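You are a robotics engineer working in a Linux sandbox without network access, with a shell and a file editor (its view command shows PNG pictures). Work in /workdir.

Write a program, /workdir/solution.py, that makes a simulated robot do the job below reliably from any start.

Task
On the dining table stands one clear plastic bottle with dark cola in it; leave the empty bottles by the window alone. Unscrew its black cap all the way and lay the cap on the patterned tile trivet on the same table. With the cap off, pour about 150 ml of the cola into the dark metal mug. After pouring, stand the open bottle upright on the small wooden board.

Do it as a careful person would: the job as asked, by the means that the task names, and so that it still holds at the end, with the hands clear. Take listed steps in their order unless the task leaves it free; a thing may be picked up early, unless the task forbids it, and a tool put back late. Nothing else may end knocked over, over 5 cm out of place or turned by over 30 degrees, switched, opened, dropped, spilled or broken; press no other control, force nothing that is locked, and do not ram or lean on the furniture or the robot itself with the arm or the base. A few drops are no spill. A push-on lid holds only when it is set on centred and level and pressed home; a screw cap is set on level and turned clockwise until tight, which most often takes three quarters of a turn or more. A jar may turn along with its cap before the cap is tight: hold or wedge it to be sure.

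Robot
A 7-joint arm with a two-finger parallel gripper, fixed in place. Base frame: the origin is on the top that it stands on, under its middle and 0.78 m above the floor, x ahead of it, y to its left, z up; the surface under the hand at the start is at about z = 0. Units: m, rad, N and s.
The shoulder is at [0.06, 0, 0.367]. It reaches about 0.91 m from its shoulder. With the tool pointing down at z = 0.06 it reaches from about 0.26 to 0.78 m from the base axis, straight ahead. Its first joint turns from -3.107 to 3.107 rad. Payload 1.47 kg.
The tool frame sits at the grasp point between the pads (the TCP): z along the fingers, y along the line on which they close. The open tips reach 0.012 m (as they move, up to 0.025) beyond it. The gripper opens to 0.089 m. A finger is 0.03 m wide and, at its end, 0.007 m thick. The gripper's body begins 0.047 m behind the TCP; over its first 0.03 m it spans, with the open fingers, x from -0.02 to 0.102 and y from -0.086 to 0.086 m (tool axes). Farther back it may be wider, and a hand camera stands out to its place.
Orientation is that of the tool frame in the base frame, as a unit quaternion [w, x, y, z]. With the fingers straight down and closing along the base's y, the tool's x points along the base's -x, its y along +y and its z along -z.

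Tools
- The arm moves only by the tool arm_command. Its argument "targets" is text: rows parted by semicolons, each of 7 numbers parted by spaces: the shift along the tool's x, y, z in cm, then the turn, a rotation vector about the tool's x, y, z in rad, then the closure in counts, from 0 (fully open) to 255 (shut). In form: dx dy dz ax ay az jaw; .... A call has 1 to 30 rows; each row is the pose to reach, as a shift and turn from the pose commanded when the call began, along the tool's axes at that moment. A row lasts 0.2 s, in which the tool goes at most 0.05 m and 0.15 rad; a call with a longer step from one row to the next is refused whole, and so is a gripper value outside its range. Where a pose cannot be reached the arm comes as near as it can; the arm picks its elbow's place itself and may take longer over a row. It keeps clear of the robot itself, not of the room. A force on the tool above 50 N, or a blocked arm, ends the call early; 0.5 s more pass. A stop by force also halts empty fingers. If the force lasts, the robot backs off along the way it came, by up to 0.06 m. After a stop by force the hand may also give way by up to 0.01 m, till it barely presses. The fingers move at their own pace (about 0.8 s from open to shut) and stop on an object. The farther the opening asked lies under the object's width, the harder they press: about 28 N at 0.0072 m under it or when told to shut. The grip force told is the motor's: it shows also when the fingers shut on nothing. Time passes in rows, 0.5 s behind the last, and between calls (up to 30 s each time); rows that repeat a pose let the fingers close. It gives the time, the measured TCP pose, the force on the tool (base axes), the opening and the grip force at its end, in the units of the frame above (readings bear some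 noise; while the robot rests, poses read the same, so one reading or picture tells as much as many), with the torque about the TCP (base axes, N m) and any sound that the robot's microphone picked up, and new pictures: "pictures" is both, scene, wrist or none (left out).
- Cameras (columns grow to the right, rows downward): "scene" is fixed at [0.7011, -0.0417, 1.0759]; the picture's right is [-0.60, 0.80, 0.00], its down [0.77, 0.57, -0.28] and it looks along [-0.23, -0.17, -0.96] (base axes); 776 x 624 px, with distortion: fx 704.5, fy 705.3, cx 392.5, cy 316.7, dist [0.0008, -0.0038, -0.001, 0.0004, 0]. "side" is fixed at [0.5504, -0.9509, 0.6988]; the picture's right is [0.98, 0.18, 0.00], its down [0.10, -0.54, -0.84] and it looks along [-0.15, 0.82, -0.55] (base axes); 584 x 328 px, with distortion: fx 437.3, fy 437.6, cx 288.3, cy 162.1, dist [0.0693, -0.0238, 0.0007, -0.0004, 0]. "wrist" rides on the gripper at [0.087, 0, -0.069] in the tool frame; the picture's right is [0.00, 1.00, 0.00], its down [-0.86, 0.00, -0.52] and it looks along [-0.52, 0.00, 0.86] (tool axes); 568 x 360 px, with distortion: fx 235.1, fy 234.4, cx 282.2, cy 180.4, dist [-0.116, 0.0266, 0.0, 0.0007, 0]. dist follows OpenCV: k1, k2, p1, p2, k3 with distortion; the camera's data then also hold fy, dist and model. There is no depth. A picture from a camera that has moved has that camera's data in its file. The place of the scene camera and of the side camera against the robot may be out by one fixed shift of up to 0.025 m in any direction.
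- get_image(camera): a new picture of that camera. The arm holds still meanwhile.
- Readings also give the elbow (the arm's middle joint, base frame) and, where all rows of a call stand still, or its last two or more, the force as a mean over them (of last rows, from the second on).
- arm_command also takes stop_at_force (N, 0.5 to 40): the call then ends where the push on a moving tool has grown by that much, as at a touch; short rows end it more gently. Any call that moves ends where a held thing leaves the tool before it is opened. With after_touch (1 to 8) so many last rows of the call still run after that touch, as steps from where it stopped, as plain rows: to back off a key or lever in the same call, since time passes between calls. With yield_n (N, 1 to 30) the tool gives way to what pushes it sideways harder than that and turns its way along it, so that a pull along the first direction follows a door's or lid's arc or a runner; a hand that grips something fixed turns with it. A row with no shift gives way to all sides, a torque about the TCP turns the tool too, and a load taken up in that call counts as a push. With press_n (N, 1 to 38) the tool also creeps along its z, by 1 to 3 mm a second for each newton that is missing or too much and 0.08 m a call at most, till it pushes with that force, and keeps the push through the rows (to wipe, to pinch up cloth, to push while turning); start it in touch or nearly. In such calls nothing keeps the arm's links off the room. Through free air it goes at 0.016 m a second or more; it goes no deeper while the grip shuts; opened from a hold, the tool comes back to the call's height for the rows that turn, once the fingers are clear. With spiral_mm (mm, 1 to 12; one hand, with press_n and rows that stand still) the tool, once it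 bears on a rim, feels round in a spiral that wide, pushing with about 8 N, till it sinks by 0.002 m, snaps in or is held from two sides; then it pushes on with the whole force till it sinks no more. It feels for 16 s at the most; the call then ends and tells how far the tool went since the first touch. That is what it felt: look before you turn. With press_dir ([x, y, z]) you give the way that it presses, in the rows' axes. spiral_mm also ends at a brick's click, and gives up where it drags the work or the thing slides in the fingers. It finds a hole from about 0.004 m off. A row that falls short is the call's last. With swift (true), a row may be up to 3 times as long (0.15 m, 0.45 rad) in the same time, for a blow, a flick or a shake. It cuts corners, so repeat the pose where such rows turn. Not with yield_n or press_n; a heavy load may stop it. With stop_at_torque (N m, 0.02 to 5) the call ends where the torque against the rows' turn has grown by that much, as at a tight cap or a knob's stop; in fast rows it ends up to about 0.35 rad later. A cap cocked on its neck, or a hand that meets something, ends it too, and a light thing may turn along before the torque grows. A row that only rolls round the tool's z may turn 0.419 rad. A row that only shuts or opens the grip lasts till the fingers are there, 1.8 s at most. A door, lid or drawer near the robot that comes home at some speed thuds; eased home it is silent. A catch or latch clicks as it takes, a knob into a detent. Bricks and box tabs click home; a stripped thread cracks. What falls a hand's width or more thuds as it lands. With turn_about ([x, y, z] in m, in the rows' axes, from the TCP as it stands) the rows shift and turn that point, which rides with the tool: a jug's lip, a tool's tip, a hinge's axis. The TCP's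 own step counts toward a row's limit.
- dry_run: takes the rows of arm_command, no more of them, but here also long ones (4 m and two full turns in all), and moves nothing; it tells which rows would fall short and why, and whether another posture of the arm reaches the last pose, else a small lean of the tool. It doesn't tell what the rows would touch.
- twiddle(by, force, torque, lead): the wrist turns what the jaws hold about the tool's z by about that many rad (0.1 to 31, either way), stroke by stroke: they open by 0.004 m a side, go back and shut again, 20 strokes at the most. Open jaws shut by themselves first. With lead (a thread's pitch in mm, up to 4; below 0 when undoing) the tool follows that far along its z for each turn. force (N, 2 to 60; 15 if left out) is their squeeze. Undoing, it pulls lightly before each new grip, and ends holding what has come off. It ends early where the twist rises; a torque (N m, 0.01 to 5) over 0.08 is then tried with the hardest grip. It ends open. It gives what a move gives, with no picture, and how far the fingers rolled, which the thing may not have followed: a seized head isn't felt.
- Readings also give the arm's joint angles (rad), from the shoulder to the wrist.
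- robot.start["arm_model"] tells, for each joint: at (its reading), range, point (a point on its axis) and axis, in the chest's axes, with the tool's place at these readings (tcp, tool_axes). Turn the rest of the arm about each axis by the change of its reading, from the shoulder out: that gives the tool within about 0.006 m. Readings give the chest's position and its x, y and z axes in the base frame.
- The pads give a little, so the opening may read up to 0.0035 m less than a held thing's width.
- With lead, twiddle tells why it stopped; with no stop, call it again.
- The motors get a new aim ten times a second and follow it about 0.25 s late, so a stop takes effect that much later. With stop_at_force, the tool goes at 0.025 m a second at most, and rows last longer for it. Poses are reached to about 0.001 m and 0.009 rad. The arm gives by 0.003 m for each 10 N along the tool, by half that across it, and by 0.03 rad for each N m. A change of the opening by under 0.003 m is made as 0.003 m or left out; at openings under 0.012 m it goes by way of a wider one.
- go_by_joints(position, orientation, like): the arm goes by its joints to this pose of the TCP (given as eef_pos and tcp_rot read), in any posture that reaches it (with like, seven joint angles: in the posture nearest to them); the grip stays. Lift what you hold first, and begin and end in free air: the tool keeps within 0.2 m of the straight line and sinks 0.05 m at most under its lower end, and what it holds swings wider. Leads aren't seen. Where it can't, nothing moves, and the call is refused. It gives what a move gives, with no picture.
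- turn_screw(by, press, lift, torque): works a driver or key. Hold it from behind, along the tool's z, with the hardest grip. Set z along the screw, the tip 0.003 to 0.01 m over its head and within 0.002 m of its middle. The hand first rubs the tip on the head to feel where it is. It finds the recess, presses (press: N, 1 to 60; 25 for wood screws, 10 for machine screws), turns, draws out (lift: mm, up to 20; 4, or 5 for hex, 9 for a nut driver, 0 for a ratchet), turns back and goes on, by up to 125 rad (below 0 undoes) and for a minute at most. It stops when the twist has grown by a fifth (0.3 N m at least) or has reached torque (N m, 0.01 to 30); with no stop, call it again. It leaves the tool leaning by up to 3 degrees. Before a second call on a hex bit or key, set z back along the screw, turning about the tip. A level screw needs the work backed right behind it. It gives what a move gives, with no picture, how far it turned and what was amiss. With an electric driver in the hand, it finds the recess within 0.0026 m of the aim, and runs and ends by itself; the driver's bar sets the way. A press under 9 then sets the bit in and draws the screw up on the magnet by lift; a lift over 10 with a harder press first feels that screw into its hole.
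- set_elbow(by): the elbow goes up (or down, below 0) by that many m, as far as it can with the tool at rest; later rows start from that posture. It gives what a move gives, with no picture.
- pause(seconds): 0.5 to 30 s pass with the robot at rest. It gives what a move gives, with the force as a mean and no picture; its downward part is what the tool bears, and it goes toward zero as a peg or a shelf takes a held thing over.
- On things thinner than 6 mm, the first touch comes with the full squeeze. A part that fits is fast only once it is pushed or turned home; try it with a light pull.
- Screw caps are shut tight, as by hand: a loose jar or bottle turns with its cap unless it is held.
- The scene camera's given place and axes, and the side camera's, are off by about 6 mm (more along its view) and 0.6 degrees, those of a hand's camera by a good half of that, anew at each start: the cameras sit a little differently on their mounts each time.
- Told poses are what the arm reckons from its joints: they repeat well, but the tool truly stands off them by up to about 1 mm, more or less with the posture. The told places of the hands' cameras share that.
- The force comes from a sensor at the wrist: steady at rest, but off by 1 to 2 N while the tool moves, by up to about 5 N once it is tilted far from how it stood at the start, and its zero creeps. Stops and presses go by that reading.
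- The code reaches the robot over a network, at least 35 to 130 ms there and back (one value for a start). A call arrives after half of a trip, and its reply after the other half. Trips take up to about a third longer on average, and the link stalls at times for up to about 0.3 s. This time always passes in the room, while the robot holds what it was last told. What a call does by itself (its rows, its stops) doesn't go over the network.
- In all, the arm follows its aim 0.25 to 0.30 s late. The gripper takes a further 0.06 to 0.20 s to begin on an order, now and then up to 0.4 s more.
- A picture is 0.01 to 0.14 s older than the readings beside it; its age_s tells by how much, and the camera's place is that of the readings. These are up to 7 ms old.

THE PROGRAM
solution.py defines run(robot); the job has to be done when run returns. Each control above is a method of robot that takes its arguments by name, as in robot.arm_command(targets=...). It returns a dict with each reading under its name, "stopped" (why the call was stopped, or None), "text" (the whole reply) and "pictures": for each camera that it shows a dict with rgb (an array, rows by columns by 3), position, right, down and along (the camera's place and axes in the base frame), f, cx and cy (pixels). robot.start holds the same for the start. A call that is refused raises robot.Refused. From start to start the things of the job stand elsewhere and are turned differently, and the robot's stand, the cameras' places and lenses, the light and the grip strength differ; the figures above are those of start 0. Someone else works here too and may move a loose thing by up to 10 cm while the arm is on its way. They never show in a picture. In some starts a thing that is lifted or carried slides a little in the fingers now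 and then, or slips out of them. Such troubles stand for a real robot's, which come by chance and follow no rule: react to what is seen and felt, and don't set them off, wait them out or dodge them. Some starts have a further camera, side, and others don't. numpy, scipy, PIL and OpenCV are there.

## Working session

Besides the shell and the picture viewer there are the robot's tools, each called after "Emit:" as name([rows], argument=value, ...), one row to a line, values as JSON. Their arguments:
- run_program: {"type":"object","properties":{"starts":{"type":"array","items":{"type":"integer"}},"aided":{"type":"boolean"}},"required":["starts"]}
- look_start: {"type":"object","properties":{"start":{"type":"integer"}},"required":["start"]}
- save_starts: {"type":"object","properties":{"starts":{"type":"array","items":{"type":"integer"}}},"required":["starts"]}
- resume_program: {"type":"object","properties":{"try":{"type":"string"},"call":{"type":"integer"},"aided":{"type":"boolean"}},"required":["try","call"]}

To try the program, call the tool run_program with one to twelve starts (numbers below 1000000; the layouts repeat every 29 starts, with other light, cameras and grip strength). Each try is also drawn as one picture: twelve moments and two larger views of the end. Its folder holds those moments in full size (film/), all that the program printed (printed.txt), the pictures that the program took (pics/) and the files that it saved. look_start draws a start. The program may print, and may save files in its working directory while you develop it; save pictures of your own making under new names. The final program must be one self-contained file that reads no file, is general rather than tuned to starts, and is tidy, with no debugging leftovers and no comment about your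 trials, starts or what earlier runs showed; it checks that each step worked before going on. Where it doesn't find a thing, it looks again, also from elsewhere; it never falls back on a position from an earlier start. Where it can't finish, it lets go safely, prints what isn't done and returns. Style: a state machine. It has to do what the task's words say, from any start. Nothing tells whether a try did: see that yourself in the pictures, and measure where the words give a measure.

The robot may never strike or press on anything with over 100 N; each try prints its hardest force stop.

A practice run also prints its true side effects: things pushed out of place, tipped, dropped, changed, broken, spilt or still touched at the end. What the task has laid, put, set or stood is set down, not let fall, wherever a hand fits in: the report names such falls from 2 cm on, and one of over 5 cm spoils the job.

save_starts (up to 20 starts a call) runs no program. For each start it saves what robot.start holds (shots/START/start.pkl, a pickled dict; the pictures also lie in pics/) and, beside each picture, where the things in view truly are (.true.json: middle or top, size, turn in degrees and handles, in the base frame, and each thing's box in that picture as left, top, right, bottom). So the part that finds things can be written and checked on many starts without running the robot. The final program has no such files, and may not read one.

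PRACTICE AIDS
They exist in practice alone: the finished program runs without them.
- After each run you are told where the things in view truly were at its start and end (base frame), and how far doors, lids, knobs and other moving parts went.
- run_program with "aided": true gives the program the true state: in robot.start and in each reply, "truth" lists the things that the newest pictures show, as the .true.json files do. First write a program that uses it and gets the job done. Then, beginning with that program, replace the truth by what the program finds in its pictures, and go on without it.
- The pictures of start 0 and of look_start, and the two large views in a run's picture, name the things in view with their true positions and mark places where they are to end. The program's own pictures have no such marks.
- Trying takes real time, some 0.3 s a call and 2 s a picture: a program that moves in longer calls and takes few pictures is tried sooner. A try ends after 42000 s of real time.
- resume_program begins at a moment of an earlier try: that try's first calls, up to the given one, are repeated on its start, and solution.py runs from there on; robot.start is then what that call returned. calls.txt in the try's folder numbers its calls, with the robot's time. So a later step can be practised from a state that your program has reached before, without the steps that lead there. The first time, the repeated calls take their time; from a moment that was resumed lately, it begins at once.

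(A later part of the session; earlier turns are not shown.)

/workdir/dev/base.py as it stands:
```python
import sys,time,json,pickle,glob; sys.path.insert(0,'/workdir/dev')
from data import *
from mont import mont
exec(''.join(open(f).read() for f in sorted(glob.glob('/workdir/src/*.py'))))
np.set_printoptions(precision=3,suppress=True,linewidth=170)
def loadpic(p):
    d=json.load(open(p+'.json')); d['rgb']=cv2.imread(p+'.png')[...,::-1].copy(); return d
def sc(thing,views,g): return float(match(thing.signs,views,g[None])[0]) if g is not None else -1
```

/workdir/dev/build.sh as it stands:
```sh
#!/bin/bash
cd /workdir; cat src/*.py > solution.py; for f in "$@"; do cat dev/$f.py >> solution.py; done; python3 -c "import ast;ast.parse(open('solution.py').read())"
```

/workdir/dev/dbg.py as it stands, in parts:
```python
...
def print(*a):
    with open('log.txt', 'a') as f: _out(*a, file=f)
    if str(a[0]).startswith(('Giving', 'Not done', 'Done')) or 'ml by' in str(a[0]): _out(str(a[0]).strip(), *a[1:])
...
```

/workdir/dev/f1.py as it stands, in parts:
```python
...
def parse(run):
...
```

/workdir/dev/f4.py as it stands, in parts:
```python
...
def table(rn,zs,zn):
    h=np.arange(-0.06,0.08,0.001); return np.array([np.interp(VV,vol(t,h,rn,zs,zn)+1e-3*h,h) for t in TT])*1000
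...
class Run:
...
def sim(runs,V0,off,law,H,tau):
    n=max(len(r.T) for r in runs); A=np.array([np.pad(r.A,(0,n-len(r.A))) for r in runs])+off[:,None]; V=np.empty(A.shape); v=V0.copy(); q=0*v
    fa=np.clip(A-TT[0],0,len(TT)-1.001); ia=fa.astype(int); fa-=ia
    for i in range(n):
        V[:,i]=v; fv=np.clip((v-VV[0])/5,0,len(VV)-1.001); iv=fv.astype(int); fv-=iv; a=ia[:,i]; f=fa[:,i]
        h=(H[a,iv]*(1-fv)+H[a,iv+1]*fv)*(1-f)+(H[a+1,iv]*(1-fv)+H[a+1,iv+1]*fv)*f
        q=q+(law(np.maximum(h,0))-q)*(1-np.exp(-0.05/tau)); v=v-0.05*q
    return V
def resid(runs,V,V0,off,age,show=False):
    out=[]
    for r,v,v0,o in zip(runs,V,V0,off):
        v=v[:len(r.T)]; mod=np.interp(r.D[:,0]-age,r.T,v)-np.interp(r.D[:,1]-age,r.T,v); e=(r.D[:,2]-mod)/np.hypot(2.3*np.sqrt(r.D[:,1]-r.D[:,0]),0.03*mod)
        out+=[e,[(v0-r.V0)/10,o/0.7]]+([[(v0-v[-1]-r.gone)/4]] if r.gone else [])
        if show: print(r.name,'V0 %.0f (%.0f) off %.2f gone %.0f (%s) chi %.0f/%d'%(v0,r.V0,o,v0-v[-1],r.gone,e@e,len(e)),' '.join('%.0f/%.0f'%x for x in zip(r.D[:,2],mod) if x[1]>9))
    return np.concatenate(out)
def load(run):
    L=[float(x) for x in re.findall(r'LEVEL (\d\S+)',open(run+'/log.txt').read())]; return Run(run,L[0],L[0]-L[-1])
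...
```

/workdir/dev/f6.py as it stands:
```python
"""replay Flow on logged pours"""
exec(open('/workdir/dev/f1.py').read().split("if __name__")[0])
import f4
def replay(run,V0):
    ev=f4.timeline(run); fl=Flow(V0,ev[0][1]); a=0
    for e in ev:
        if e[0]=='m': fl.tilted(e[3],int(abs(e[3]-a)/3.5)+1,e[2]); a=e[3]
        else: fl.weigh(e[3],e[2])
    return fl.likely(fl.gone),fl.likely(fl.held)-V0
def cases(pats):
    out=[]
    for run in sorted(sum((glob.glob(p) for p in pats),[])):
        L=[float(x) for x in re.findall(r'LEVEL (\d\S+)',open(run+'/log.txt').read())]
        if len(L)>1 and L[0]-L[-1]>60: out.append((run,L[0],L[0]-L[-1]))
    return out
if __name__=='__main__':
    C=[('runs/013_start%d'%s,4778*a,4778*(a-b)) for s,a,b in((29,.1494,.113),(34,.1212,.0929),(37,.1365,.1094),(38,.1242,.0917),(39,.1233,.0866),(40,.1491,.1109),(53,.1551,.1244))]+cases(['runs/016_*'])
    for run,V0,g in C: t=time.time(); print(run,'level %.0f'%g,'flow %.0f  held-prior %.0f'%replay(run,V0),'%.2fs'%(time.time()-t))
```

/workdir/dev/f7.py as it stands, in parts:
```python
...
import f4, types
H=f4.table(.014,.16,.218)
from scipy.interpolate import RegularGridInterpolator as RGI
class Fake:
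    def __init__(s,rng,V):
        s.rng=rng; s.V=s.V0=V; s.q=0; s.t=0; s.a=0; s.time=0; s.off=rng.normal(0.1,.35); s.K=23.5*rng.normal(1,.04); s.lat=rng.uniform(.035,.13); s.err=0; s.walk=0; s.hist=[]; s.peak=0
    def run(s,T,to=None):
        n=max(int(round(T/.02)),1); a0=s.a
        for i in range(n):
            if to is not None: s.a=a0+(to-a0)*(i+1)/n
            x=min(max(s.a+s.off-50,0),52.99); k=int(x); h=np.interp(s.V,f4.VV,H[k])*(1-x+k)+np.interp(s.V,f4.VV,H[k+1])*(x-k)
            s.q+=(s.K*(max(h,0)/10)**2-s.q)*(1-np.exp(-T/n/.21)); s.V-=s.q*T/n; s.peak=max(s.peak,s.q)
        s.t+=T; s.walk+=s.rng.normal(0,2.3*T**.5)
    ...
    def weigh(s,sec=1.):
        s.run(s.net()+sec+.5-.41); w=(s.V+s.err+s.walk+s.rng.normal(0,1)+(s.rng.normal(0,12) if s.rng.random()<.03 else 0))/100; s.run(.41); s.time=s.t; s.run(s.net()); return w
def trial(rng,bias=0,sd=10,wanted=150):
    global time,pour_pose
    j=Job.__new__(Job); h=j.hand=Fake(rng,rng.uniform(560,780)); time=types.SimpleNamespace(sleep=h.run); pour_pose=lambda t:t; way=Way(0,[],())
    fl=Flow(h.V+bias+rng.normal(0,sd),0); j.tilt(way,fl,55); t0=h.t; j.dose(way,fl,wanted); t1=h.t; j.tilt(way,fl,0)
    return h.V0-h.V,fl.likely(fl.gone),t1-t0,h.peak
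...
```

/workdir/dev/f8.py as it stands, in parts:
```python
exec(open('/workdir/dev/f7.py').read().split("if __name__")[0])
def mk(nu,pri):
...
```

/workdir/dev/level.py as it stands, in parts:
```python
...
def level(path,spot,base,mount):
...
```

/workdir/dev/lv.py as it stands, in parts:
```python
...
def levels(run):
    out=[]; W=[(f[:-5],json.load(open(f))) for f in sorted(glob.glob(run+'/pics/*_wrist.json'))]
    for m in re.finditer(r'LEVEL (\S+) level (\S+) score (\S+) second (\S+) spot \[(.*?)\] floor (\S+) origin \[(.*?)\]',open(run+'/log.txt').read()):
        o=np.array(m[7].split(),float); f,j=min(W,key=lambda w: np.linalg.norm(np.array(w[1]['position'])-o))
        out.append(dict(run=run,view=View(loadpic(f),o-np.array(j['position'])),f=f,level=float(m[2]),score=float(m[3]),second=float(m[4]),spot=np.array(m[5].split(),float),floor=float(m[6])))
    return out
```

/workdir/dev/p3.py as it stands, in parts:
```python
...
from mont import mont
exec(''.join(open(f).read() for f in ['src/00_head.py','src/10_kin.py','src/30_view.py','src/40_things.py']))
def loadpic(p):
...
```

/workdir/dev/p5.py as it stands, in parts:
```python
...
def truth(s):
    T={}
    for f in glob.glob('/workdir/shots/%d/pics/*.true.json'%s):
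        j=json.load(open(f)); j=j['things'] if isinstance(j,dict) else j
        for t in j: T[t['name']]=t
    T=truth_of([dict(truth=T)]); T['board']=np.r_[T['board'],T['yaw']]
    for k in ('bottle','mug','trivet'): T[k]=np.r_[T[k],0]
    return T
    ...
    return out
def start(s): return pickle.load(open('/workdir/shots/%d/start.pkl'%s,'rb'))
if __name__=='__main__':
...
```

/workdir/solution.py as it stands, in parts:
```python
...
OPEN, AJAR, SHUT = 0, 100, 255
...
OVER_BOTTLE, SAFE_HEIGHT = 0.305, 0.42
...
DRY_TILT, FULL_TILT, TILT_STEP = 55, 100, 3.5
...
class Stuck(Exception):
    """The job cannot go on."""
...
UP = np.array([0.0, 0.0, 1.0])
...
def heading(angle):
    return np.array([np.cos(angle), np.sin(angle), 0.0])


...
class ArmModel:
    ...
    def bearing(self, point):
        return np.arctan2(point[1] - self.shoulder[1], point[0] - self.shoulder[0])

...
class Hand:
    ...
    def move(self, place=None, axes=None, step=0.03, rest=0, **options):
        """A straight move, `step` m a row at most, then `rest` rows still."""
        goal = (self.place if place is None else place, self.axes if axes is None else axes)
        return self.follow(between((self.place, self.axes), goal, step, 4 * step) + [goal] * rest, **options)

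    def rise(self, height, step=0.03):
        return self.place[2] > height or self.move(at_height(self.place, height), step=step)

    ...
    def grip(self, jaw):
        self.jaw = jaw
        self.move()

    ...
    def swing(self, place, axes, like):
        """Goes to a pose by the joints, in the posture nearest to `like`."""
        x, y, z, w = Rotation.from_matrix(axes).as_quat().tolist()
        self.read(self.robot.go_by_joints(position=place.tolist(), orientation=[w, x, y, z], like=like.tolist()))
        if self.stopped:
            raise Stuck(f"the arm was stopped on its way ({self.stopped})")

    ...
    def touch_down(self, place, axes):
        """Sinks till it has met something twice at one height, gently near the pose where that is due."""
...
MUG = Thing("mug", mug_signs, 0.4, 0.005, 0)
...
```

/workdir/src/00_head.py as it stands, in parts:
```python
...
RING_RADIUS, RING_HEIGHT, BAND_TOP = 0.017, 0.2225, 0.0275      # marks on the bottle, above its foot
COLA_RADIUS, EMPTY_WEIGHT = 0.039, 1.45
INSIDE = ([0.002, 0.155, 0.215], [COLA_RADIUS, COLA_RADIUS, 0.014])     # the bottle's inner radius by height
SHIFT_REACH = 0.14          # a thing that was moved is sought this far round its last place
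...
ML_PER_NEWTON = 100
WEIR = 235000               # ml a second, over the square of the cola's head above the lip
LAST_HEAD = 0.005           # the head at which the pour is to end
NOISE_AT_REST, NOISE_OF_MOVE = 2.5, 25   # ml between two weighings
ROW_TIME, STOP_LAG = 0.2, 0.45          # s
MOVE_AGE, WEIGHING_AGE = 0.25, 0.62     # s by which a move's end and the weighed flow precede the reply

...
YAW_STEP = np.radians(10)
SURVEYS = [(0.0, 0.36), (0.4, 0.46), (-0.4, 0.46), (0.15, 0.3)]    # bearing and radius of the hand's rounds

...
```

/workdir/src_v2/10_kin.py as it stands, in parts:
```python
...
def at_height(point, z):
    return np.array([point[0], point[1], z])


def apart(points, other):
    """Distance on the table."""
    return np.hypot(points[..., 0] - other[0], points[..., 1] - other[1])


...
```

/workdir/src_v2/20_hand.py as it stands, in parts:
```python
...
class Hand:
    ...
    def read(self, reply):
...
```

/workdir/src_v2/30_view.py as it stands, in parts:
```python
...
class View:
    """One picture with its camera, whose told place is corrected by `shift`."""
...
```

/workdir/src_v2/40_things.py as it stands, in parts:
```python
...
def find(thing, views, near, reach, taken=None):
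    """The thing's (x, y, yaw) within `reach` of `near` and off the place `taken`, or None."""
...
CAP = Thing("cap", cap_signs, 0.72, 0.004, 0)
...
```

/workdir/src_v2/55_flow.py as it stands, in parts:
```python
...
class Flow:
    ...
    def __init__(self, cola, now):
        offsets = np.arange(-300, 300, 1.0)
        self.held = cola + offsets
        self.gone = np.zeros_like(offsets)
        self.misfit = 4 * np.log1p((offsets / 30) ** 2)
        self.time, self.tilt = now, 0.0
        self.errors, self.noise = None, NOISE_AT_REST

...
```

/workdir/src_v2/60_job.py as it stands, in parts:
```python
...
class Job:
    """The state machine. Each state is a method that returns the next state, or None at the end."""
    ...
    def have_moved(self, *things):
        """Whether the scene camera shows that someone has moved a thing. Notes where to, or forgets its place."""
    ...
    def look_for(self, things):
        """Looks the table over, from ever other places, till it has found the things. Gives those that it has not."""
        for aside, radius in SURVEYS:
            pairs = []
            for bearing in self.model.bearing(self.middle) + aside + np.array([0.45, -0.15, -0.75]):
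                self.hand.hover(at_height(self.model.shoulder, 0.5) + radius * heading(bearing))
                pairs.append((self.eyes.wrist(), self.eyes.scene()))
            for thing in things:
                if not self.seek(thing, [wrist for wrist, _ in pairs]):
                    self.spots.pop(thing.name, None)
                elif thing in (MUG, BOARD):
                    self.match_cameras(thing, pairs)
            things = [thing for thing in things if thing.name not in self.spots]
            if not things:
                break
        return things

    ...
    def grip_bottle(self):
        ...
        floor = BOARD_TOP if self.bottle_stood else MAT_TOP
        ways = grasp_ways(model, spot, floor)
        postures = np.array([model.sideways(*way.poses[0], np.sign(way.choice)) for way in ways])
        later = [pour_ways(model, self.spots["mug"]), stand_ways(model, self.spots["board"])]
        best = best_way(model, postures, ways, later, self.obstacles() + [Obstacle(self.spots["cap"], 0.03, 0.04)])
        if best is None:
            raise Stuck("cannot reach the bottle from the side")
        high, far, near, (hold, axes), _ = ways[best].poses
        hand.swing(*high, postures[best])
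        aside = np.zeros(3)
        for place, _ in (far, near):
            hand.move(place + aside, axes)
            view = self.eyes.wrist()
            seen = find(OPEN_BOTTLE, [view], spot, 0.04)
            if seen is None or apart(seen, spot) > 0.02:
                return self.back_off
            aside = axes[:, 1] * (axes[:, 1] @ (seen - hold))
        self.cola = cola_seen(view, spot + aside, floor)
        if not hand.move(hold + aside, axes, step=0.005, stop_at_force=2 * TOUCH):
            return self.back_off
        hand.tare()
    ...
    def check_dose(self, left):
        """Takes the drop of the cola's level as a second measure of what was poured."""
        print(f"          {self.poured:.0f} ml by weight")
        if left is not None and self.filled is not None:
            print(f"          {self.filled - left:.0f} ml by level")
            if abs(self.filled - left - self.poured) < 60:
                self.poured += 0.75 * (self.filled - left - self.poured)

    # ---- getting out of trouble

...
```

```bash
cd /workdir; cat > dev/f10.py <<'E'
exec(open('/workdir/dev/f4.py').read().split("if __name__")[0])
import json,functools
LV=json.load(open('dev/levels.json'))
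new=[Run(r,a,a-b) for r,(a,b) in LV.items()]
tab=functools.lru_cache(64)(lambda *g: table(*[x/1000 for x in g]))
N=('K','P','age','tau','o0','rn','zs','zn'); X0=dict(K=18,P=2.3,age=.42,tau=.3,o0=0,rn=14,zs=160,zn=220); SC=dict(K=2,P=.1,age=.05,tau=.05,o0=.3,rn=1,zs=5,zn=5)
def fit(runs,fix,show=False):
    n=len(runs); free=[k for k in N if k not in fix]; m=len(free)
    def f(x,show=False):
        p={**fix,**dict(zip(free,x))}; V0=x[m:m+n]; off=x[m+n:]
        V=sim(runs,V0,off+p['o0'],lambda h:p['K']*(h/10+1e-9)**max(p['P'],.5),tab(p['rn'],p['zs'],p['zn']),abs(p['tau'])+1e-3)
        return np.r_[resid(runs,V,V0,off,p['age'],show),off/.4,(V0-[r.V0 for r in runs])/5]
    x0=np.r_[[X0[k] for k in free],[x.V0 for x in runs],np.zeros(n)]; sc=np.r_[[SC[k] for k in free],np.full(n,10),np.full(n,.3)]
    def jac(x):
        f0=f(x); return np.array([(f(x+0.1*sc*e)-f0)/(0.1*sc@e) for e in np.eye(len(x))]).T
    r=least_squares(f,x0,jac,x_scale=sc,loss='soft_l1',f_scale=2,max_nfev=20)
    print(fix,{k:round(float(v),2) for k,v in zip(free,r.x)},'cost %.1f'%(2*r.cost),'off sd %.2f'%r.x[m+n:].std(),flush=True)
    if show: f(r.x,True)
if __name__=='__main__':
    fit(new,{},True); fit(new,dict(o0=0)); fit(new,dict(o0=0,zn=222.5)); fit(new,dict(o0=0,P=2)); fit(new,dict(o0=0,P=2.5));  fit(new,dict(o0=0,P=1.5)); fit(new,dict(o0=0,tau=0))
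E
time python3 dev/f10.py
```

```text
{} {'K': 11.49, 'P': 2.81, 'age': 0.39, 'tau': 0.36, 'o0': 1.68, 'rn': 12.74, 'zs': 147.85, 'zn': 218.89} cost 42.1 off sd 0.22
start103 V0 764 (763) off 0.10 gone 123 (123.27240000000074) chi 0/1 43/42
start104 V0 603 (604) off -0.27 gone 137 (136.1730000000008) chi 1/3 39/39 25/27 19/17
start105 V0 608 (610) off -0.44 gone 137 (136.17300000000074) chi 5/3 35/38 27/22 16/17
start106 V0 739 (737) off 0.43 gone 137 (137.6064000000007) chi 1/1 49/46
start107 V0 598 (598) off 0.00 gone 150 (151.94040000000092) chi 2/9 32/33 20/21 15/17 10/12 8/10
start108 V0 723 (723) off -0.05 gone 137 (136.1730000000008) chi 0/1 46/45
start109 V0 748 (749) off -0.02 gone 144 (140.47320000000082) chi 4/2 46/41 28/27
start110 V0 625 (624) off 0.31 gone 164 (167.70780000000093) chi 4/4 39/41 24/28 18/18 14/14
start111 V0 717 (717) off -0.12 gone 155 (154.80720000000088) chi 2/3 41/41 22/25 19/17
start112 V0 567 (567) off 0.18 gone 154 (156.24060000000082) chi 2/3 40/43 28/27 19/18
start113 V0 756 (756) off 0.11 gone 128 (126.13920000000064) chi 6/3 37/33 22/23 19/14
start115 V0 599 (600) off -0.16 gone 162 (163.4076000000009) chi 9/5 38/40 20/27 18/17 13/13 8/11
start116 V0 652 (653) off -0.05 gone 147 (146.20680000000073) chi 0/3 39/38 26/27 16/17
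start117 V0 750 (750) off -0.00 gone 151 (151.94040000000075) chi 2/5 38/40 28/26 15/16 12/14 8/9
{'o0': 0} {'K': 10.82, 'P': 2.92, 'age': 0.39, 'tau': 0.37, 'rn': 17.52, 'zs': 141.48, 'zn': 214.75} cost 42.3 off sd 0.22
{'o0': 0, 'zn': 222.5} {'K': 10.82, 'P': 2.92, 'age': 0.39, 'tau': 0.37, 'rn': 17.51, 'zs': 135.69} cost 42.3 off sd 0.22
{'o0': 0, 'P': 2} {'K': 29.74, 'age': 0.41, 'tau': 0.3, 'rn': 13.61, 'zs': 123.38, 'zn': 261.13} cost 43.3 off sd 0.22
{'o0': 0, 'P': 2.5} {'K': 18.64, 'age': 0.4, 'tau': 0.34, 'rn': 15.72, 'zs': 114.54, 'zn': 267.19} cost 42.4 off sd 0.22
{'o0': 0, 'P': 1.5} {'K': 40.74, 'age': 0.41, 'tau': 0.26, 'rn': 11.59, 'zs': 148.82, 'zn': 225.31} cost 46.5 off sd 0.22
{'o0': 0, 'tau': 0} {'K': 14.43, 'P': 2.95, 'age': 0.78, 'rn': 17.14, 'zs': 129.28, 'zn': 238.48} cost 43.8 off sd 0.23
real	1m5.126s
user	0m57.928s
sys	0m7.305s
```

```bash
cd /workdir; cat > dev/f11.py <<'E'
exec(open('/workdir/dev/f10.py').read().split("if __name__==")[0].replace("exec(open('/workdir/dev/f4.py').read().split(\"if __name__\")[0])","exec(open('/workdir/dev/f4.py').read().split('if __name'+'__')[0])"))
for fx in (dict(P=2,zn=222.5),dict(P=2,zn=222.5,tau=0),dict(P=1.5,zn=222.5,tau=0),dict(P=2,zn=222.5,tau=0,zs=150),dict(P=2,zn=222.5,tau=0,zs=172),dict(P=2,zn=215,tau=0,zs=155,rn=14,K=23.5,age=.62)): fit(new,dict(o0=0,**fx),fx.get('zs')==150)
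E
time python3 dev/f11.py
```

```text
{'o0': 0, 'P': 2, 'zn': 222.5} {'K': 28.36, 'age': 0.41, 'tau': 0.3, 'rn': 13.7, 'zs': 147.1} cost 43.4 off sd 0.22
{'o0': 0, 'P': 2, 'zn': 222.5, 'tau': 0} {'K': 34.34, 'age': 0.73, 'rn': 13.5, 'zs': 149.24} cost 44.8 off sd 0.22
{'o0': 0, 'P': 1.5, 'zn': 222.5, 'tau': 0} {'K': 46.22, 'age': 0.68, 'rn': 11.55, 'zs': 151.89} cost 47.8 off sd 0.22
{'o0': 0, 'P': 2, 'zn': 222.5, 'tau': 0, 'zs': 150} {'K': 34.51, 'age': 0.73, 'rn': 13.56} cost 44.8 off sd 0.22
start103 V0 764 (763) off 0.14 gone 124 (123.27240000000074) chi 0/1 43/42
start104 V0 603 (604) off -0.30 gone 137 (136.1730000000008) chi 1/3 39/39 25/27 19/17
start105 V0 608 (610) off -0.47 gone 137 (136.17300000000074) chi 5/3 35/38 27/22 16/18
start106 V0 739 (737) off 0.44 gone 138 (137.6064000000007) chi 1/1 49/46
start107 V0 598 (598) off 0.04 gone 149 (151.94040000000092) chi 3/9 32/35 20/21 15/17 10/11 8/10
start108 V0 723 (723) off -0.03 gone 137 (136.1730000000008) chi 0/1 46/44
start109 V0 748 (749) off -0.01 gone 144 (140.47320000000082) chi 5/2 46/40 28/27
start110 V0 625 (624) off 0.30 gone 164 (167.70780000000093) chi 4/4 39/41 24/29 18/18 14/15
start111 V0 717 (717) off -0.12 gone 155 (154.80720000000088) chi 2/3 41/40 22/25 19/17
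start112 V0 567 (567) off 0.15 gone 154 (156.24060000000082) chi 1/3 40/43 28/27 19/19
start113 V0 756 (756) off 0.11 gone 128 (126.13920000000064) chi 7/3 37/33 22/23 19/15
start115 V0 599 (600) off -0.17 gone 162 (163.4076000000009) chi 9/5 38/40 20/27 18/17 13/13 8/11
start116 V0 652 (653) off -0.07 gone 147 (146.20680000000073) chi 0/3 39/38 26/27 16/17
start117 V0 750 (750) off 0.01 gone 151 (151.94040000000075) chi 2/5 38/40 28/26 15/16 12/14
{'o0': 0, 'P': 2, 'zn': 222.5, 'tau': 0, 'zs': 172} {'K': 38.82, 'age': 0.71, 'rn': 15.1} cost 45.4 off sd 0.25
{'o0': 0, 'P': 2, 'zn': 215, 'tau': 0, 'zs': 155, 'rn': 14, 'K': 23.5, 'age': 0.62} {} cost 87.7 off sd 0.26
real	0m37.916s
user	0m34.832s
sys	0m3.251s
```

```bash
cd /workdir; python3 - <<'E'
p='src/00_head.py'; s=open(p).read()
s=s.replace("INSIDE = ([0.002, 0.155, 0.215], [COLA_RADIUS, COLA_RADIUS, 0.014]) ","INSIDE = ([0.002, 0.15, RING_HEIGHT], [COLA_RADIUS, COLA_RADIUS, 0.0136])").replace("WEIR = 235000","WEIR = 345000").replace("0.25, 0.62 ","0.25, 0.73 ").replace("LAST_HEAD = 0.005","LAST_HEAD = 0.004")
open(p,'w').write(s)
E
cat > dev/f12.py <<'E'
exec(open('/workdir/dev/f6.py').read().split('if __name'+'__==')[0].replace('split("if __name__")','split("if __name"+"__")'))
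LV=json.load(open('dev/levels.json'))
src=open('src/55_flow.py').read()
for sd in (30,20,12,6):
    exec(src.replace('(offsets / 30)','(offsets / %d)'%sd))
    R=np.array([(a,a-b,*replay(r,a)) for r,(a,b) in LV.items()]); e=R[:,2]-R[:,1]
    print(sd,'err %.1f +- %.1f'%(e.mean(),e.std()),e.round(0),'held',R[:,3].round(0))
    for bias in (-40,40):
        e=np.array([replay(r,a+bias)[0]-(a-b) for r,(a,b) in LV.items()]); print('    bias',bias,'err %.1f +- %.1f'%(e.mean(),e.std()))
E
python3 dev/f12.py
```

```text
30 err 0.5 +- 8.8 [  2.   4.   5.   6. -12.   7.  15. -15.   0.  -7.  14. -10.   3.  -5.] held [ 12.  -6. -12.  29.  -5.  10.  18.   4.  -1.   4.  22. -13.   4.   1.]
    bias -40 err -7.1 +- 10.5
    bias 40 err 10.0 +- 11.1
20 err -0.5 +- 7.7 [ -1.   5.   7.   1. -11.   5.  11. -16.   0.  -7.   9.  -7.   2.  -5.] held [  9.  -5.  -9.  23.  -4.   8.  14.   3.  -1.   3.  17. -10.   3.   1.]
    bias -40 err -11.5 +- 10.1
    bias 40 err 13.1 +- 10.8
12 err -1.7 +- 7.3 [ -4.   6.  11.  -7. -10.   3.   6. -17.   1.  -9.   4.  -4.   2.  -6.] held [ 6. -3. -6. 14. -2.  5.  8.  2. -0.  2. 11. -6.  2.  1.]
    bias -40 err -18.9 +- 9.7
    bias 40 err 18.1 +- 10.7
6 err -3.0 +- 8.2 [ -7.   8.  14. -15.  -9.   0.   2. -18.   1. -10.  -2.  -1.   1.  -6.] held [ 2. -2. -2.  5. -1.  2.  3.  1. -0.  1.  4. -3.  1.  0.]
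    bias -40 err -29.5 +- 9.1
    bias 40 err 25.3 +- 10.1
```

```bash
cd /workdir; sed -i 's|(offsets / 30)|(offsets / 24)|' src/55_flow.py; python3 - <<'E'
s=open('dev/f7.py').read()
s=s.replace("H=f4.table(.014,.16,.218)","H=f4.table(.01274,.148,.219)").replace("rng.normal(0.1,.35); s.K=23.5*rng.normal(1,.04)","rng.normal(1.68,.3); s.K=11.5*rng.normal(1,.03)").replace("**2-s.q)*(1-np.exp(-T/n/.21))","**2.81-s.q)*(1-np.exp(-T/n/.36))").replace("sec+.5-.41","sec+.5-.39").replace("s.run(.41)","s.run(.39)")
s=s[:s.index("if __name__=='__main__'")]+'''if __name__=='__main__':
    for LAST_HEAD in (.002,.003,.004,.005):
        for bias,sd,w in((0,5,150),(0,25,150),(0,8,30)):
            rng=np.random.default_rng(1); R=np.array([trial(rng,bias,sd,w) for _ in range(60)])
            print(LAST_HEAD,bias,sd,'true %.0f +- %.1f  [%.0f %.0f]  est %.0f  time %.1f peak %.0f'%(R[:,0].mean(),R[:,0].std(),R[:,0].min(),R[:,0].max(),*R[:,1:].mean(0)),flush=True)
'''
open('dev/f7.py','w').write(s)
E
time python3 dev/f7.py
```

```text
0.002 0 5 true 157 +- 7.9  [135 177]  est 150  time 23.0 peak 34
0.002 0 25 true 155 +- 10.6  [130 176]  est 149  time 23.1 peak 34
0.002 0 8 true 33 +- 6.6  [21 54]  est 31  time 12.1 peak 6
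0.003 0 5 true 152 +- 10.9  [94 173]  est 150  time 15.0 peak 41
0.003 0 25 true 153 +- 9.1  [130 175]  est 149  time 16.1 peak 41
0.003 0 8 true 33 +- 5.4  [22 48]  est 31  time 8.8 peak 9
0.004 0 5 true 151 +- 9.9  [131 190]  est 149  time 12.0 peak 45
0.004 0 25 true 150 +- 9.0  [132 165]  est 149  time 12.1 peak 45
0.004 0 8 true 31 +- 6.6  [16 46]  est 30  time 7.1 peak 11
0.005 0 5 true 146 +- 8.2  [125 163]  est 145  time 9.0 peak 54
0.005 0 25 true 146 +- 15.0  [92 179]  est 145  time 8.9 peak 55
0.005 0 8 true 30 +- 6.2  [17 48]  est 29  time 6.0 peak 14
real	0m42.487s
user	0m42.579s
sys	0m0.067s
```

```bash
cd /workdir; python3 - <<'E'
p='src/00_head.py'; s=open(p).read()
s=s.replace("0.039, 1.45","0.039, 1.65")
s=s.replace("SURVEYS = [(0.0, 0.36), (0.4, 0.46), (-0.4, 0.46), (0.15, 0.3)]    # bearing and radius of the hand's rounds",
"SURVEY_HEIGHT = 0.54\nSURVEYS = [(-0.25, 0.33), (-0.45, 0.45), (-0.8, 0.3), (0.3, 0.4)]   # bearing and radius of the hand's rounds")
open(p,'w').write(s)
p='src/55_flow.py'; s=open(p).read()
s=s.replace("(offsets / 24)","(offsets / 18)")
open(p,'w').write(s)
p='src/60_job.py'; s=open(p).read()
s=s.replace("np.array([0.45, -0.15, -0.75])","np.array([0.5, 0.0, -0.5])").replace("at_height(self.model.shoulder, 0.5)","at_height(self.model.shoulder, SURVEY_HEIGHT)")
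open(p,'w').write(s)
E
cat > dev/c2.py <<'E'
exec(open('/workdir/dev/f1.py').read().split("if __name"+"__")[0])
def surveys(run):
    W=[(f[:-5],json.load(open(f))) for f in sorted(glob.glob(run+'/pics/*_wrist.json'))][1:]
    W=[(f,j) for f,j in W if j['position'][2]>0.55]
    return [[View(loadpic(f)) for f,_ in W[i:i+3]] for i in range(3,len(W)-2,3)]
for run in sorted(sum((glob.glob(p) for p in sys.argv[1:]),[])):
    R=[r for r in parse(run) if r['who'].startswith('move<touch_down<lay_cap')]
    if not R: continue
    true=R[-1]['p']*[1,1,0]; out=[]
    for V in surveys(run)[:2]:
        th=CAP._replace(sure=-1); g=find(th,V,true,0.02); n=find(th,V,true,SHIFT_REACH,true); f=find(th,V,np.array([.45,.2,0]),0.6,true)
        out.append('%.2f d=%.3f | near %.2f | %.2f %s'%(sc(th,V,g),apart(g,true),sc(th,V,n),sc(th,V,f),f[:2].round(2)))
    print(run[-8:],'   '.join(out))
E
python3 dev/c2.py 'runs/017_*'
```

```text
start106 0.89 d=0.008 | near 0.39 | 0.64 [0.75 0.4 ]   0.88 d=0.008 | near 0.39 | 0.64 [0.74 0.4 ]
start107 0.95 d=0.008 | near 0.58 | 0.58 [0.47 0.1 ]   0.95 d=0.008 | near 0.58 | 0.59 [0.42 0.52]
start108 0.93 d=0.005 | near 0.56 | 0.59 [0.18 0.38]   0.93 d=0.006 | near 0.56 | 0.63 [0.18 0.38]
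start109 0.92 d=0.007 | near 0.57 | 0.57 [0.48 0.1 ]   0.92 d=0.006 | near 0.58 | 0.58 [0.48 0.1 ]
start110 0.90 d=0.010 | near 0.41 | 0.57 [0.55 0.32]   0.90 d=0.010 | near 0.40 | 0.66 [0.43 0.54]
start111 0.91 d=0.012 | near 0.38 | 0.58 [0.48 0.1 ]   0.91 d=0.012 | near 0.38 | 0.61 [0.42 0.51]
start112 0.86 d=0.004 | near 0.39 | 0.56 [0.11 0.21]   0.86 d=0.005 | near 0.39 | 0.61 [0.44 0.51]
start113 0.91 d=0.004 | near 0.56 | 0.57 [ 0.63 -0.05]   0.91 d=0.005 | near 0.55 | 0.58 [0.4  0.57]
start115 0.85 d=0.007 | near 0.37 | 0.58 [0.65 0.15]   0.86 d=0.007 | near 0.36 | 0.60 [0.43 0.52]
start116 0.93 d=0.013 | near 0.36 | 0.56 [ 0.59 -0.14]   0.93 d=0.014 | near 0.38 | 0.59 [ 0.59 -0.14]
start117 0.91 d=0.009 | near 0.33 | 0.58 [0.48 0.1 ]   0.91 d=0.009 | near 0.34 | 0.58 [0.48 0.1 ]
```

```bash
cd /workdir; cat > dev/m1.py <<'E'
exec(open('/workdir/dev/p5.py').read().split("if __name"+"__")[0])
import re
for run in sorted(sum((glob.glob(p) for p in sys.argv[1:]),[])):
    T=truth(int(run.split('start')[1])%29); txt=open(run+'/log.txt').read(); out=[]
    for k in ('mug','board','trivet'):
        out.append(k+' '+' '.join('(%+3.0f %+3.0f)'%tuple(1e3*(np.array(m.split(),float)-T[k])[:2]) for m in re.findall(r'find %s 3 reach \S+ \[(.*?)\]'%k,txt)[:2]))
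    print(run[-4:],' | '.join(out))
E
python3 dev/m1.py 'runs/01[67]_*'
```

```text
t102 mug ( -2  -1) ( -3  +0) | board ( -4  -4) ( -4  -2) | trivet ( -2  +0) ( -2  +1)
t103 mug ( +2  -2) ( +1  +0) | board ( +1  -8) ( -0  -5) | trivet ( +4  -1) ( +3  +3)
t104 mug ( +5  +6) ( +3  +4) | board ( +3  +5) ( +2  +4) | trivet ( +2  +5) ( +1  +4)
t105 mug ( +3  -3) ( +1  -1) | board ( +3  -4) ( +0  -3) | trivet ( +1  -4) ( -1  -2)
t106 mug ( -1  -4) ( -2  +0) | board ( -1 -11) ( -1  -7) | trivet ( -0  -6) ( -1  -3)
t107 mug ( -1  +4) ( -1  +2) | board ( -4  +4) ( -4  +2) | trivet ( -5  +2) ( -3  +0)
t108 mug ( -3  -6) ( -2  -3) | board ( -2 -10) ( -3  -7) | trivet ( -3  -7) ( -2  -3)
t109 mug ( -2  -6) ( +0  -2) | board ( -2 -11) ( -2  -7) | trivet ( -1  -7) ( +2  -2)
t110 mug ( +6  +4) ( +3  +1) | board ( +2  +0) ( -0  -3) | trivet ( +4  +1) ( +1  -2)
t111 mug ( +2  -2) ( +1  -0) | board ( -3  -7) ( -4  -5) | trivet ( +1  -4) ( -1  -1)
t112 mug ( +3  -2) ( +1  -0) | board ( +0  -7) ( -0  -5) | trivet ( +2  -1) ( +2  +1)
t113 mug ( +6  +3) ( +5  +4) | board ( +2  -3) ( +1  -0) | trivet ( +1  -3) ( +1  -1)
t114 mug ( +2  +2) | board ( -2  +2) | trivet ( +1  +1) (+209 +323)
t115 mug ( +5  +3) ( +3  +1) | board ( +1  -1) ( -2  -1) | trivet ( +2  +0) ( +0  -0)
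t116 mug ( -7  +1) ( -2  -1) | board (-12  +0) ( -8  -2) | trivet ( -6  +3) ( -3  +1)
t117 mug ( +1  -2) ( +2  +0) | board ( -3  -4) ( -1  -3) | trivet ( -2  +1) ( -0  +1)
```

```bash
cd /workdir; for d in runs/01[3567]_*; do f=$d/log.txt; [ -f $f ] || f=$d/printed.txt; echo "$d cap $(grep 'touch_down<lay_cap' $f | tail -1 | sed 's/[^[]*\[\([^]]*\)\].*/\1/' | awk '{print $3}') bottle $(grep 'touch_down<stand' $f | tail -1 | sed 's/[^[]*\[\([^]]*\)\].*/\1/' | awk '{print $3}')"; done; grep -n 'grip_bottle\|carry\|put_back' runs/013_start40/printed.txt | cut -c1-130 | head -40;  grep 'grip_bottle' runs/016_start102/log.txt | cut -c1-130
```

```text
runs/013_start29 cap 0.0406 bottle 
runs/013_start32 cap  bottle 
runs/013_start34 cap 0.0403 bottle 
runs/013_start36 cap  bottle 
runs/013_start37 cap 0.0406 bottle 
runs/013_start38 cap 0.0411 bottle 
runs/013_start39 cap 0.0404 bottle 
runs/013_start40 cap 0.0407 bottle 
runs/013_start41 cap  bottle 
runs/013_start42 cap  bottle 
runs/013_start53 cap 0.0407 bottle 
runs/013_start55 cap  bottle 
runs/015_start100 cap 0.0407 bottle 
runs/015_start101 cap  bottle 
runs/016_start102 cap 0.0412 bottle 
runs/016_start103 cap 0.041 bottle 0.1556
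runs/016_start104 cap 0.0417 bottle 0.147
runs/016_start105 cap 0.0408 bottle 0.1598
runs/017_start106 cap 0.0407 bottle 0.147
runs/017_start107 cap 0.0406 bottle 0.1469
runs/017_start108 cap 0.0405 bottle 0.1533
runs/017_start109 cap 0.0405 bottle 0.1464
runs/017_start110 cap 0.0407 bottle 0.1467
runs/017_start111 cap 0.0406 bottle 0.1601
runs/017_start112 cap 0.0405 bottle 0.1472
runs/017_start113 cap 0.0405 bottle 0.1476
runs/017_start114 cap  bottle 
runs/017_start115 cap 0.0407 bottle 0.1496
runs/017_start116 cap 0.0407 bottle 0.1471
runs/017_start117 cap 0.0407 bottle 0.1553
93:  94.4 s  grip_bottle
94:   . 100.7 swing<grip_bottle [ 0.5611 -0.0669  0.4195] F [-0.3 -0.2 -0.8] M [0.09, -0.05, -0.01] w 0.0888 0.0 q [-0.38 -0.1  -0
95:   . 103.1 move<grip_bottle [ 0.5609 -0.0673  0.1784] F [-0.1 -0.4 -0.5] M [0.06, -0.01, 0.03] w 0.0888 0.1 q [-0.42  0.52 -0.1
97:   . 105.4 move<grip_bottle [ 0.6265 -0.0092  0.1591] F [-0.2  0.  -0.7] M [0.07, -0.04, -0.03] w 0.0888 0.1 q [-0.31  0.63 -0.
99:   . 106.5 move<grip_bottle [0.6533 0.0201 0.1493] F [ 0.1  0.1 -0.1] M [0.0, 0.03, 0.0] w 0.0888 0.0 q [-0.26  0.69 -0.02  2.0
100:   . 109.2 move<grip_bottle [0.689  0.053  0.1408] F [-0.1 -0.1 -0.1] M [0.02, 0.01, 0.01] w 0.0888 0.0 q [-0.2   0.77  0.02  
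101:   . 110.7 weigh<grip_bottle [0.6894 0.053  0.1406] F [ 0.24  0.01 -0.16] M [0.02, 0.01, 0.0] w 0.0888 0.0 q [-0.2   0.77  0.0
102:   . 112.5 move<grip<grip_bottle [0.689  0.0535 0.1408] F [-1.8   0.27  0.01] M [0.11, 0.03, 0.02] w 0.0784 28.1 q [-0.2   0.7
103:   . 114.5 move<rise<grip_bottle [0.6891 0.0543 0.1547] F [ 0.   0.  -8.9] M [0.0, 0.04, 0.01] w 0.0784 27.4 q [-0.2   0.73  0
104:   . 116.1 weigh<grip_bottle [0.689  0.0541 0.1547] F [ 0.13 -0.12 -9.01] M [0.02, 0.03, 0.05] w 0.0784 27.8 q [-0.2   0.73  0
105:   . 117.6 move<rise<grip_bottle [0.6897 0.053  0.2325] F [ 1.1 -0.6 -0.4] M [0.09, -0.04, 0.02] w 0.0428 27.8 q [-0.2   0.52 
132: 130.6 s  grip_bottle
133:   . 135.4 swing<grip_bottle [ 0.5617 -0.0675  0.4198] F [-0.1  0.  -0.6] M [0.05, -0.02, 0.0] w 0.0888 0.0 q [-0.38 -0.1  -0.
134:   . 138.6 move<grip_bottle [ 0.5605 -0.0665  0.1782] F [-0.1 -0.1 -0.3] M [0.04, 0.01, 0.01] w 0.0888 0.1 q [-0.41  0.52 -0.1
136:   . 140.7 move<grip_bottle [ 0.6258 -0.0083  0.1578] F [ 0.1 -0.1 -0.5] M [0.05, -0.01, 0.03] w 0.0888 0.1 q [-0.3   0.63 -0.
138:   . 142.0 move<grip_bottle [0.6544 0.0183 0.1504] F [ 0.2  0.  -0.2] M [0.02, 0.02, 0.02] w 0.0888 0.0 q [-0.26  0.69 -0.02  
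139:   . 145.6 move<grip_bottle [0.6903 0.0519 0.1403] F [ 0.1  0.6 -0.4] M [0.02, 0.0, -0.04] w 0.0888 0.0 q [-0.2   0.77  0.02  
140:   . 147.2 weigh<grip_bottle [0.6903 0.0519 0.1402] F [ 0.06  0.39 -0.34] M [0.03, -0.01, -0.04] w 0.0888 0.0 q [-0.2   0.77  
141:   . 148.9 move<grip<grip_bottle [0.69   0.0533 0.1405] F [ 0.08  1.29 -0.15] M [0.06, -0.08, 0.01] w 0.0784 27.8 q [-0.2   0.
142:   . 150.9 move<rise<grip_bottle [0.691  0.0533 0.1543] F [ 0.1  0.  -9.1] M [0.02, 0.02, 0.02] w 0.0784 27.6 q [-0.2   0.73  
143:   . 152.4 weigh<grip_bottle [0.6905 0.0528 0.1546] F [ 0.15  0.22 -9.12] M [-0.01, 0.04, -0.01] w 0.0784 28.1 q [-0.2   0.73 
144:   . 155.2 move<rise<grip_bottle [0.6909 0.0529 0.3402] F [-0.1  0.  -9.1] M [0.01, 0.02, -0.01] w 0.0784 27.9 q [-0.19  0.29 
  99.1 s  grip_bottle
   . 107.4 swing<grip_bottle [0.531  0.2079 0.4206] F [-0.62 -1.09 -1.11] M [-0.07, -0.24, 0.17] w 0.0887 0.1 q [ 0.51 -0.08  0.3 
   . 109.8 move<grip_bottle [0.5308 0.2086 0.1765] F [-0.72 -0.99 -1.01] M [-0.04, -0.21, 0.16] w 0.0887 0.2 q [ 0.58  0.55  0.28 
   . 111.3 move<grip_bottle [0.6109 0.1714 0.1399] F [-0.82 -1.19 -1.21] M [-0.05, -0.23, 0.19] w 0.0887 0.1 q [ 0.48  0.71  0.17 
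   . 115.7 move<grip_bottle [0.6907 0.1323 0.1406] F [-1.02 -0.89 -1.31] M [-0.08, -0.27, 0.16] w 0.0887 0.1 q [ 0.39  0.79  0.09 
   . 117.2 weigh<tare<grip_bottle [0.6905 0.1324 0.1407] F [-0.89 -0.9  -1.31] M [-0.08, -0.26, 0.16] w 0.0887 0.0 q [ 0.39  0.79 
   . 118.9 move<grip<grip_bottle [0.6903 0.1323 0.1406] F [-0.18 -0.11  0.14] M [-0.01, -0.41, 0.17] w 0.0792 27.3 q [ 0.39  0.79 
   . 120.5 move<rise<grip_bottle [0.6912 0.1334 0.1565] F [ 1.97 -0.09  3.6 ] M [0.0, -0.24, 0.13] w 0.0792 28.0 q [ 0.39  0.75  0
   . 122.1 weigh<grip_bottle [0.6913 0.1332 0.1565] F [1.84 0.84 3.22] M [-0.1, -0.13, 0.17] w 0.0792 27.6 q [ 0.39  0.75  0.09  1
```

```bash
cd /workdir; python3 - <<'E'
p='src/60_job.py'; s=open(p).read()
s=s.replace('''        hand.swing(*high, postures[best])
        aside = np.zeros(3)
''','''        hand.swing(*high, postures[best])
        if self.have_moved(MUG):
            return self.survey
        aside = np.zeros(3)
''')
s=s.replace('''        print(f"          {self.poured:.0f} ml by weight")
        if left is not None and self.filled is not None:
            print(f"          {self.filled - left:.0f} ml by level")
            if abs(self.filled - left - self.poured) < 60:
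                self.poured += 0.75 * (self.filled - left - self.poured)
''','''        if left is not None and self.filled is not None:
            by_level = self.filled - left
            print(f"Poured {self.poured:.0f} ml by weight, {by_level:.0f} ml by level.")
            if abs(by_level - self.poured) < 80:
                self.poured += 0.8 * (by_level - self.poured)
''')
open(p,'w').write(s)
E
cat > dev/inj.py <<'E'


# ---- dev only: faults put into the program's own beliefs
FAULTS = __FAULTS__
_ji = Job.__init__
def _init(self, robot):
    _ji(self, robot); p = np.array(robot.start['eef_pos'])
    self.faults = list(min(FAULTS, key=lambda f: np.linalg.norm(np.array(f[0]) - p))[1]); print('FAULTS', self.faults)
Job.__init__ = _init
def _take(self, name):
    if name in self.faults:
        self.faults.remove(name); print('   INJECT', name); return True
def _wrap(name, before):
    f = getattr(Job, name)
    def g(self, *a):
        r = before(self, *a)
        return f(self, *(r or a))
    g.__name__ = name; setattr(Job, name, g)
def _shift(self, key, d): self.spots[key] = self.spots[key] + np.r_[d, 0]
def _b1(self):
    if _take(self, 'bottle1'): _shift(self, 'bottle', [-0.05, 0.06])
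_wrap('grip_cap', _b1)
def _b2(self):
    if _take(self, 'trivet'): _shift(self, 'trivet', [0.08, -0.05])
    if _take(self, 'capoff'):
        hand = self.hand; hand.rise(OVER_BOTTLE, step=0.01); b = self.spots['bottle']; low = at_height(b - 0.17 * heading(self.model.bearing(b) + 0.4), 0.029)
        hand.move(at_height(low, OVER_BOTTLE)); hand.move(low + 0.04 * UP); hand.touch_down(low, hand.axes); hand.grip(OPEN); hand.rise(OVER_BOTTLE)
_wrap('lay_cap', _b2)
def _b3(self):
    if _take(self, 'bottle2'): _shift(self, 'bottle', [0.0, -0.07])
_wrap('grip_bottle', _b3)
def _b4(self):
    if _take(self, 'mug'): _shift(self, 'mug', [0.05, -0.06])
    if _take(self, 'stuck'): raise Stuck('test')
_wrap('pour', _b4)
def _b5(self):
    if _take(self, 'board'): _shift(self, 'board', [0.06, 0.06])
_wrap('stand_bottle', _b5)
def _b6(self, way, flow, wanted):
    if _take(self, 'short'):
        flow.gone += 45; return way, flow, wanted
_wrap('dose', _b6)
def _b7(self, way, flow, angle):
    if angle == DRY_TILT and _take(self, 'mug55'): _shift(self, 'mug', [0.0, 0.05])
_wrap('tilt', _b7)
E
cat > dev/mkinj.py <<'E'
import pickle,sys
F=eval(sys.argv[1]); L=[(list(pickle.load(open('shots/%d/start.pkl'%s,'rb'))['eef_pos']),f) for s,f in F.items()]
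open('dev/injx.py','w').write(open('dev/inj.py').read().replace('__FAULTS__',repr([([float(x) for x in p],f) for p,f in L])))
E
python3 dev/mkinj.py "{13:['bottle1','trivet','bottle2','mug','board'],14:['short','mug55'],15:['capoff'],16:['stuck'],21:['mug','board','trivet']}"; bash dev/build.sh dbg injx; grep -n '^FAULTS' solution.py
```

```text
1151:FAULTS = [([0.4432, 0.2482, 0.4452], ['bottle1', 'trivet', 'bottle2', 'mug', 'board']), ([0.3858, 0.2545, 0.4931], ['short', 'mug55']), ([0.3583, -0.0335, 0.4137], ['capoff']), ([0.1883, 0.3377, 0.475], ['stuck']), ([0.1491, 0.3779, 0.4774], ['mug', 'board', 'trivet'])]
```

Emit:
run_program(starts=[13,14,15,16,21])

```text
start 13: the program ran to its end; ended at 300 s after 206 calls; force stops 0; side effects: none; picture: runs/018_start13/film.png
truly, at the start (base frame, m): soda bottle middle [0.658, 0.163, 0.129], turned 45.0 degrees; middle pewter measure middle [0.245, 0.356, 0.075], turned -144.0 degrees; small board middle [0.361, 0.488, 0.006], turned 45.0 degrees; lid middle [0.658, 0.163, 0.245], turned 45.0 degrees
truly, at the end (base frame, m): soda bottle middle [0.415, 0.546, 0.136], turned 108.0 degrees; middle pewter measure middle [0.245, 0.356, 0.075], turned -144.0 degrees; small board middle [0.361, 0.488, 0.006], turned 45.0 degrees
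Poured 147 ml by weight, 153 ml by level.
Giving up: the step survey keeps failing
Not done: stand the bottle on the board

start 14: the program ran to its end; ended at 310 s after 188 calls; force stops 0; side effects: none; picture: runs/018_start14/film.png
truly, at the start (base frame, m): soda bottle middle [0.658, 0.163, 0.129], turned 45.0 degrees; middle pewter measure middle [0.506, 0.4, 0.075], turned 71.0 degrees; small board middle [0.361, 0.488, 0.006], turned 45.0 degrees; lid middle [0.658, 0.163, 0.245], turned 45.0 degrees
truly, at the end (base frame, m): soda bottle middle [0.36, 0.481, 0.136], turned 96.0 degrees; middle pewter measure middle [0.506, 0.4, 0.075], turned 71.0 degrees; small board middle [0.361, 0.488, 0.006], turned 45.0 degrees
Poured 147 ml by weight, 113 ml by level.
Poured 150 ml by weight, 145 ml by level.
Done, with 146 ml poured.

start 15: the program ran to its end; ended at 125 s after 98 calls; force stops 0; side effects: none; picture: runs/018_start15/film.png
truly, at the start (base frame, m): soda bottle middle [0.693, 0.127, 0.129], turned 45.0 degrees; middle pewter measure middle [0.562, 0.388, 0.075], turned -26.0 degrees; small board middle [0.396, 0.452, 0.006], turned 45.0 degrees; lid middle [0.693, 0.127, 0.245], turned 45.0 degrees; tile trivet middle [0.325, 0.071, 0.008], turned 67.0 degrees
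truly, at the end (base frame, m): soda bottle middle [0.692, 0.129, 0.129], turned 102.0 degrees; middle pewter measure middle [0.562, 0.388, 0.075], turned -26.0 degrees; small board middle [0.396, 0.452, 0.006], turned 45.0 degrees
Giving up: cannot find the cap
Not done: lay the cap on the trivet, pour 150 ml into the mug (0 ml are in it), stand the bottle on the board

start 16: the program ran to its end; ended at 145 s after 87 calls; force stops 0; side effects: none; picture: runs/018_start16/film.png
truly, at the start (base frame, m): soda bottle middle [0.658, 0.163, 0.129], turned 45.0 degrees; middle pewter measure middle [0.494, 0.371, 0.075], turned -113.0 degrees; small board middle [0.361, 0.488, 0.006], turned 45.0 degrees
truly, at the end (base frame, m): soda bottle middle [0.658, 0.163, 0.129], turned 51.0 degrees; middle pewter measure middle [0.494, 0.371, 0.075], turned -113.0 degrees; small board middle [0.361, 0.488, 0.006], turned 45.0 degrees; rubber drip mat middle [0.658, 0.163, 0.003], turned 45.0 degrees
Giving up: test
Not done: pour 150 ml into the mug (0 ml are in it), stand the bottle on the board

start 21: the program crashed; ended at 163 s after 108 calls; force stops 0; side effects: spilled 158 ml or g; soda bottle is still touched; something was spilt; picture: runs/018_start21/film.png
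truly, at the start (base frame, m): soda bottle middle [0.658, 0.163, 0.129], turned 45.0 degrees; middle pewter measure middle [0.19, 0.341, 0.075], turned 78.0 degrees; small board middle [0.361, 0.488, 0.006], turned 45.0 degrees
truly, at the end (base frame, m): soda bottle middle [0.419, 0.55, 0.326], turned 151.0 degrees; middle pewter measure middle [0.19, 0.341, 0.075], turned 78.0 degrees; small board middle [0.361, 0.488, 0.006], turned 45.0 degrees
Traceback (most recent call last):
  File "solution.py", line 1102, in run
    Job(robot).run()
    ~~~~~~~~~~~~~~^^
  File "solution.py", line 737, in run
    state = state()
  File "solution.py", line 1000, in carry_bottle
    self.have_moved(MUG, BOARD)
    ~~~~~~~~~~~~~~~^^^^^^^^^^^^
  File "solution.py", line 780, in have_moved
    due = self.spots[thing.name] + error
          ~~~~~~~~~~^^^^^^^^^^^^
KeyError: 'mug'
```

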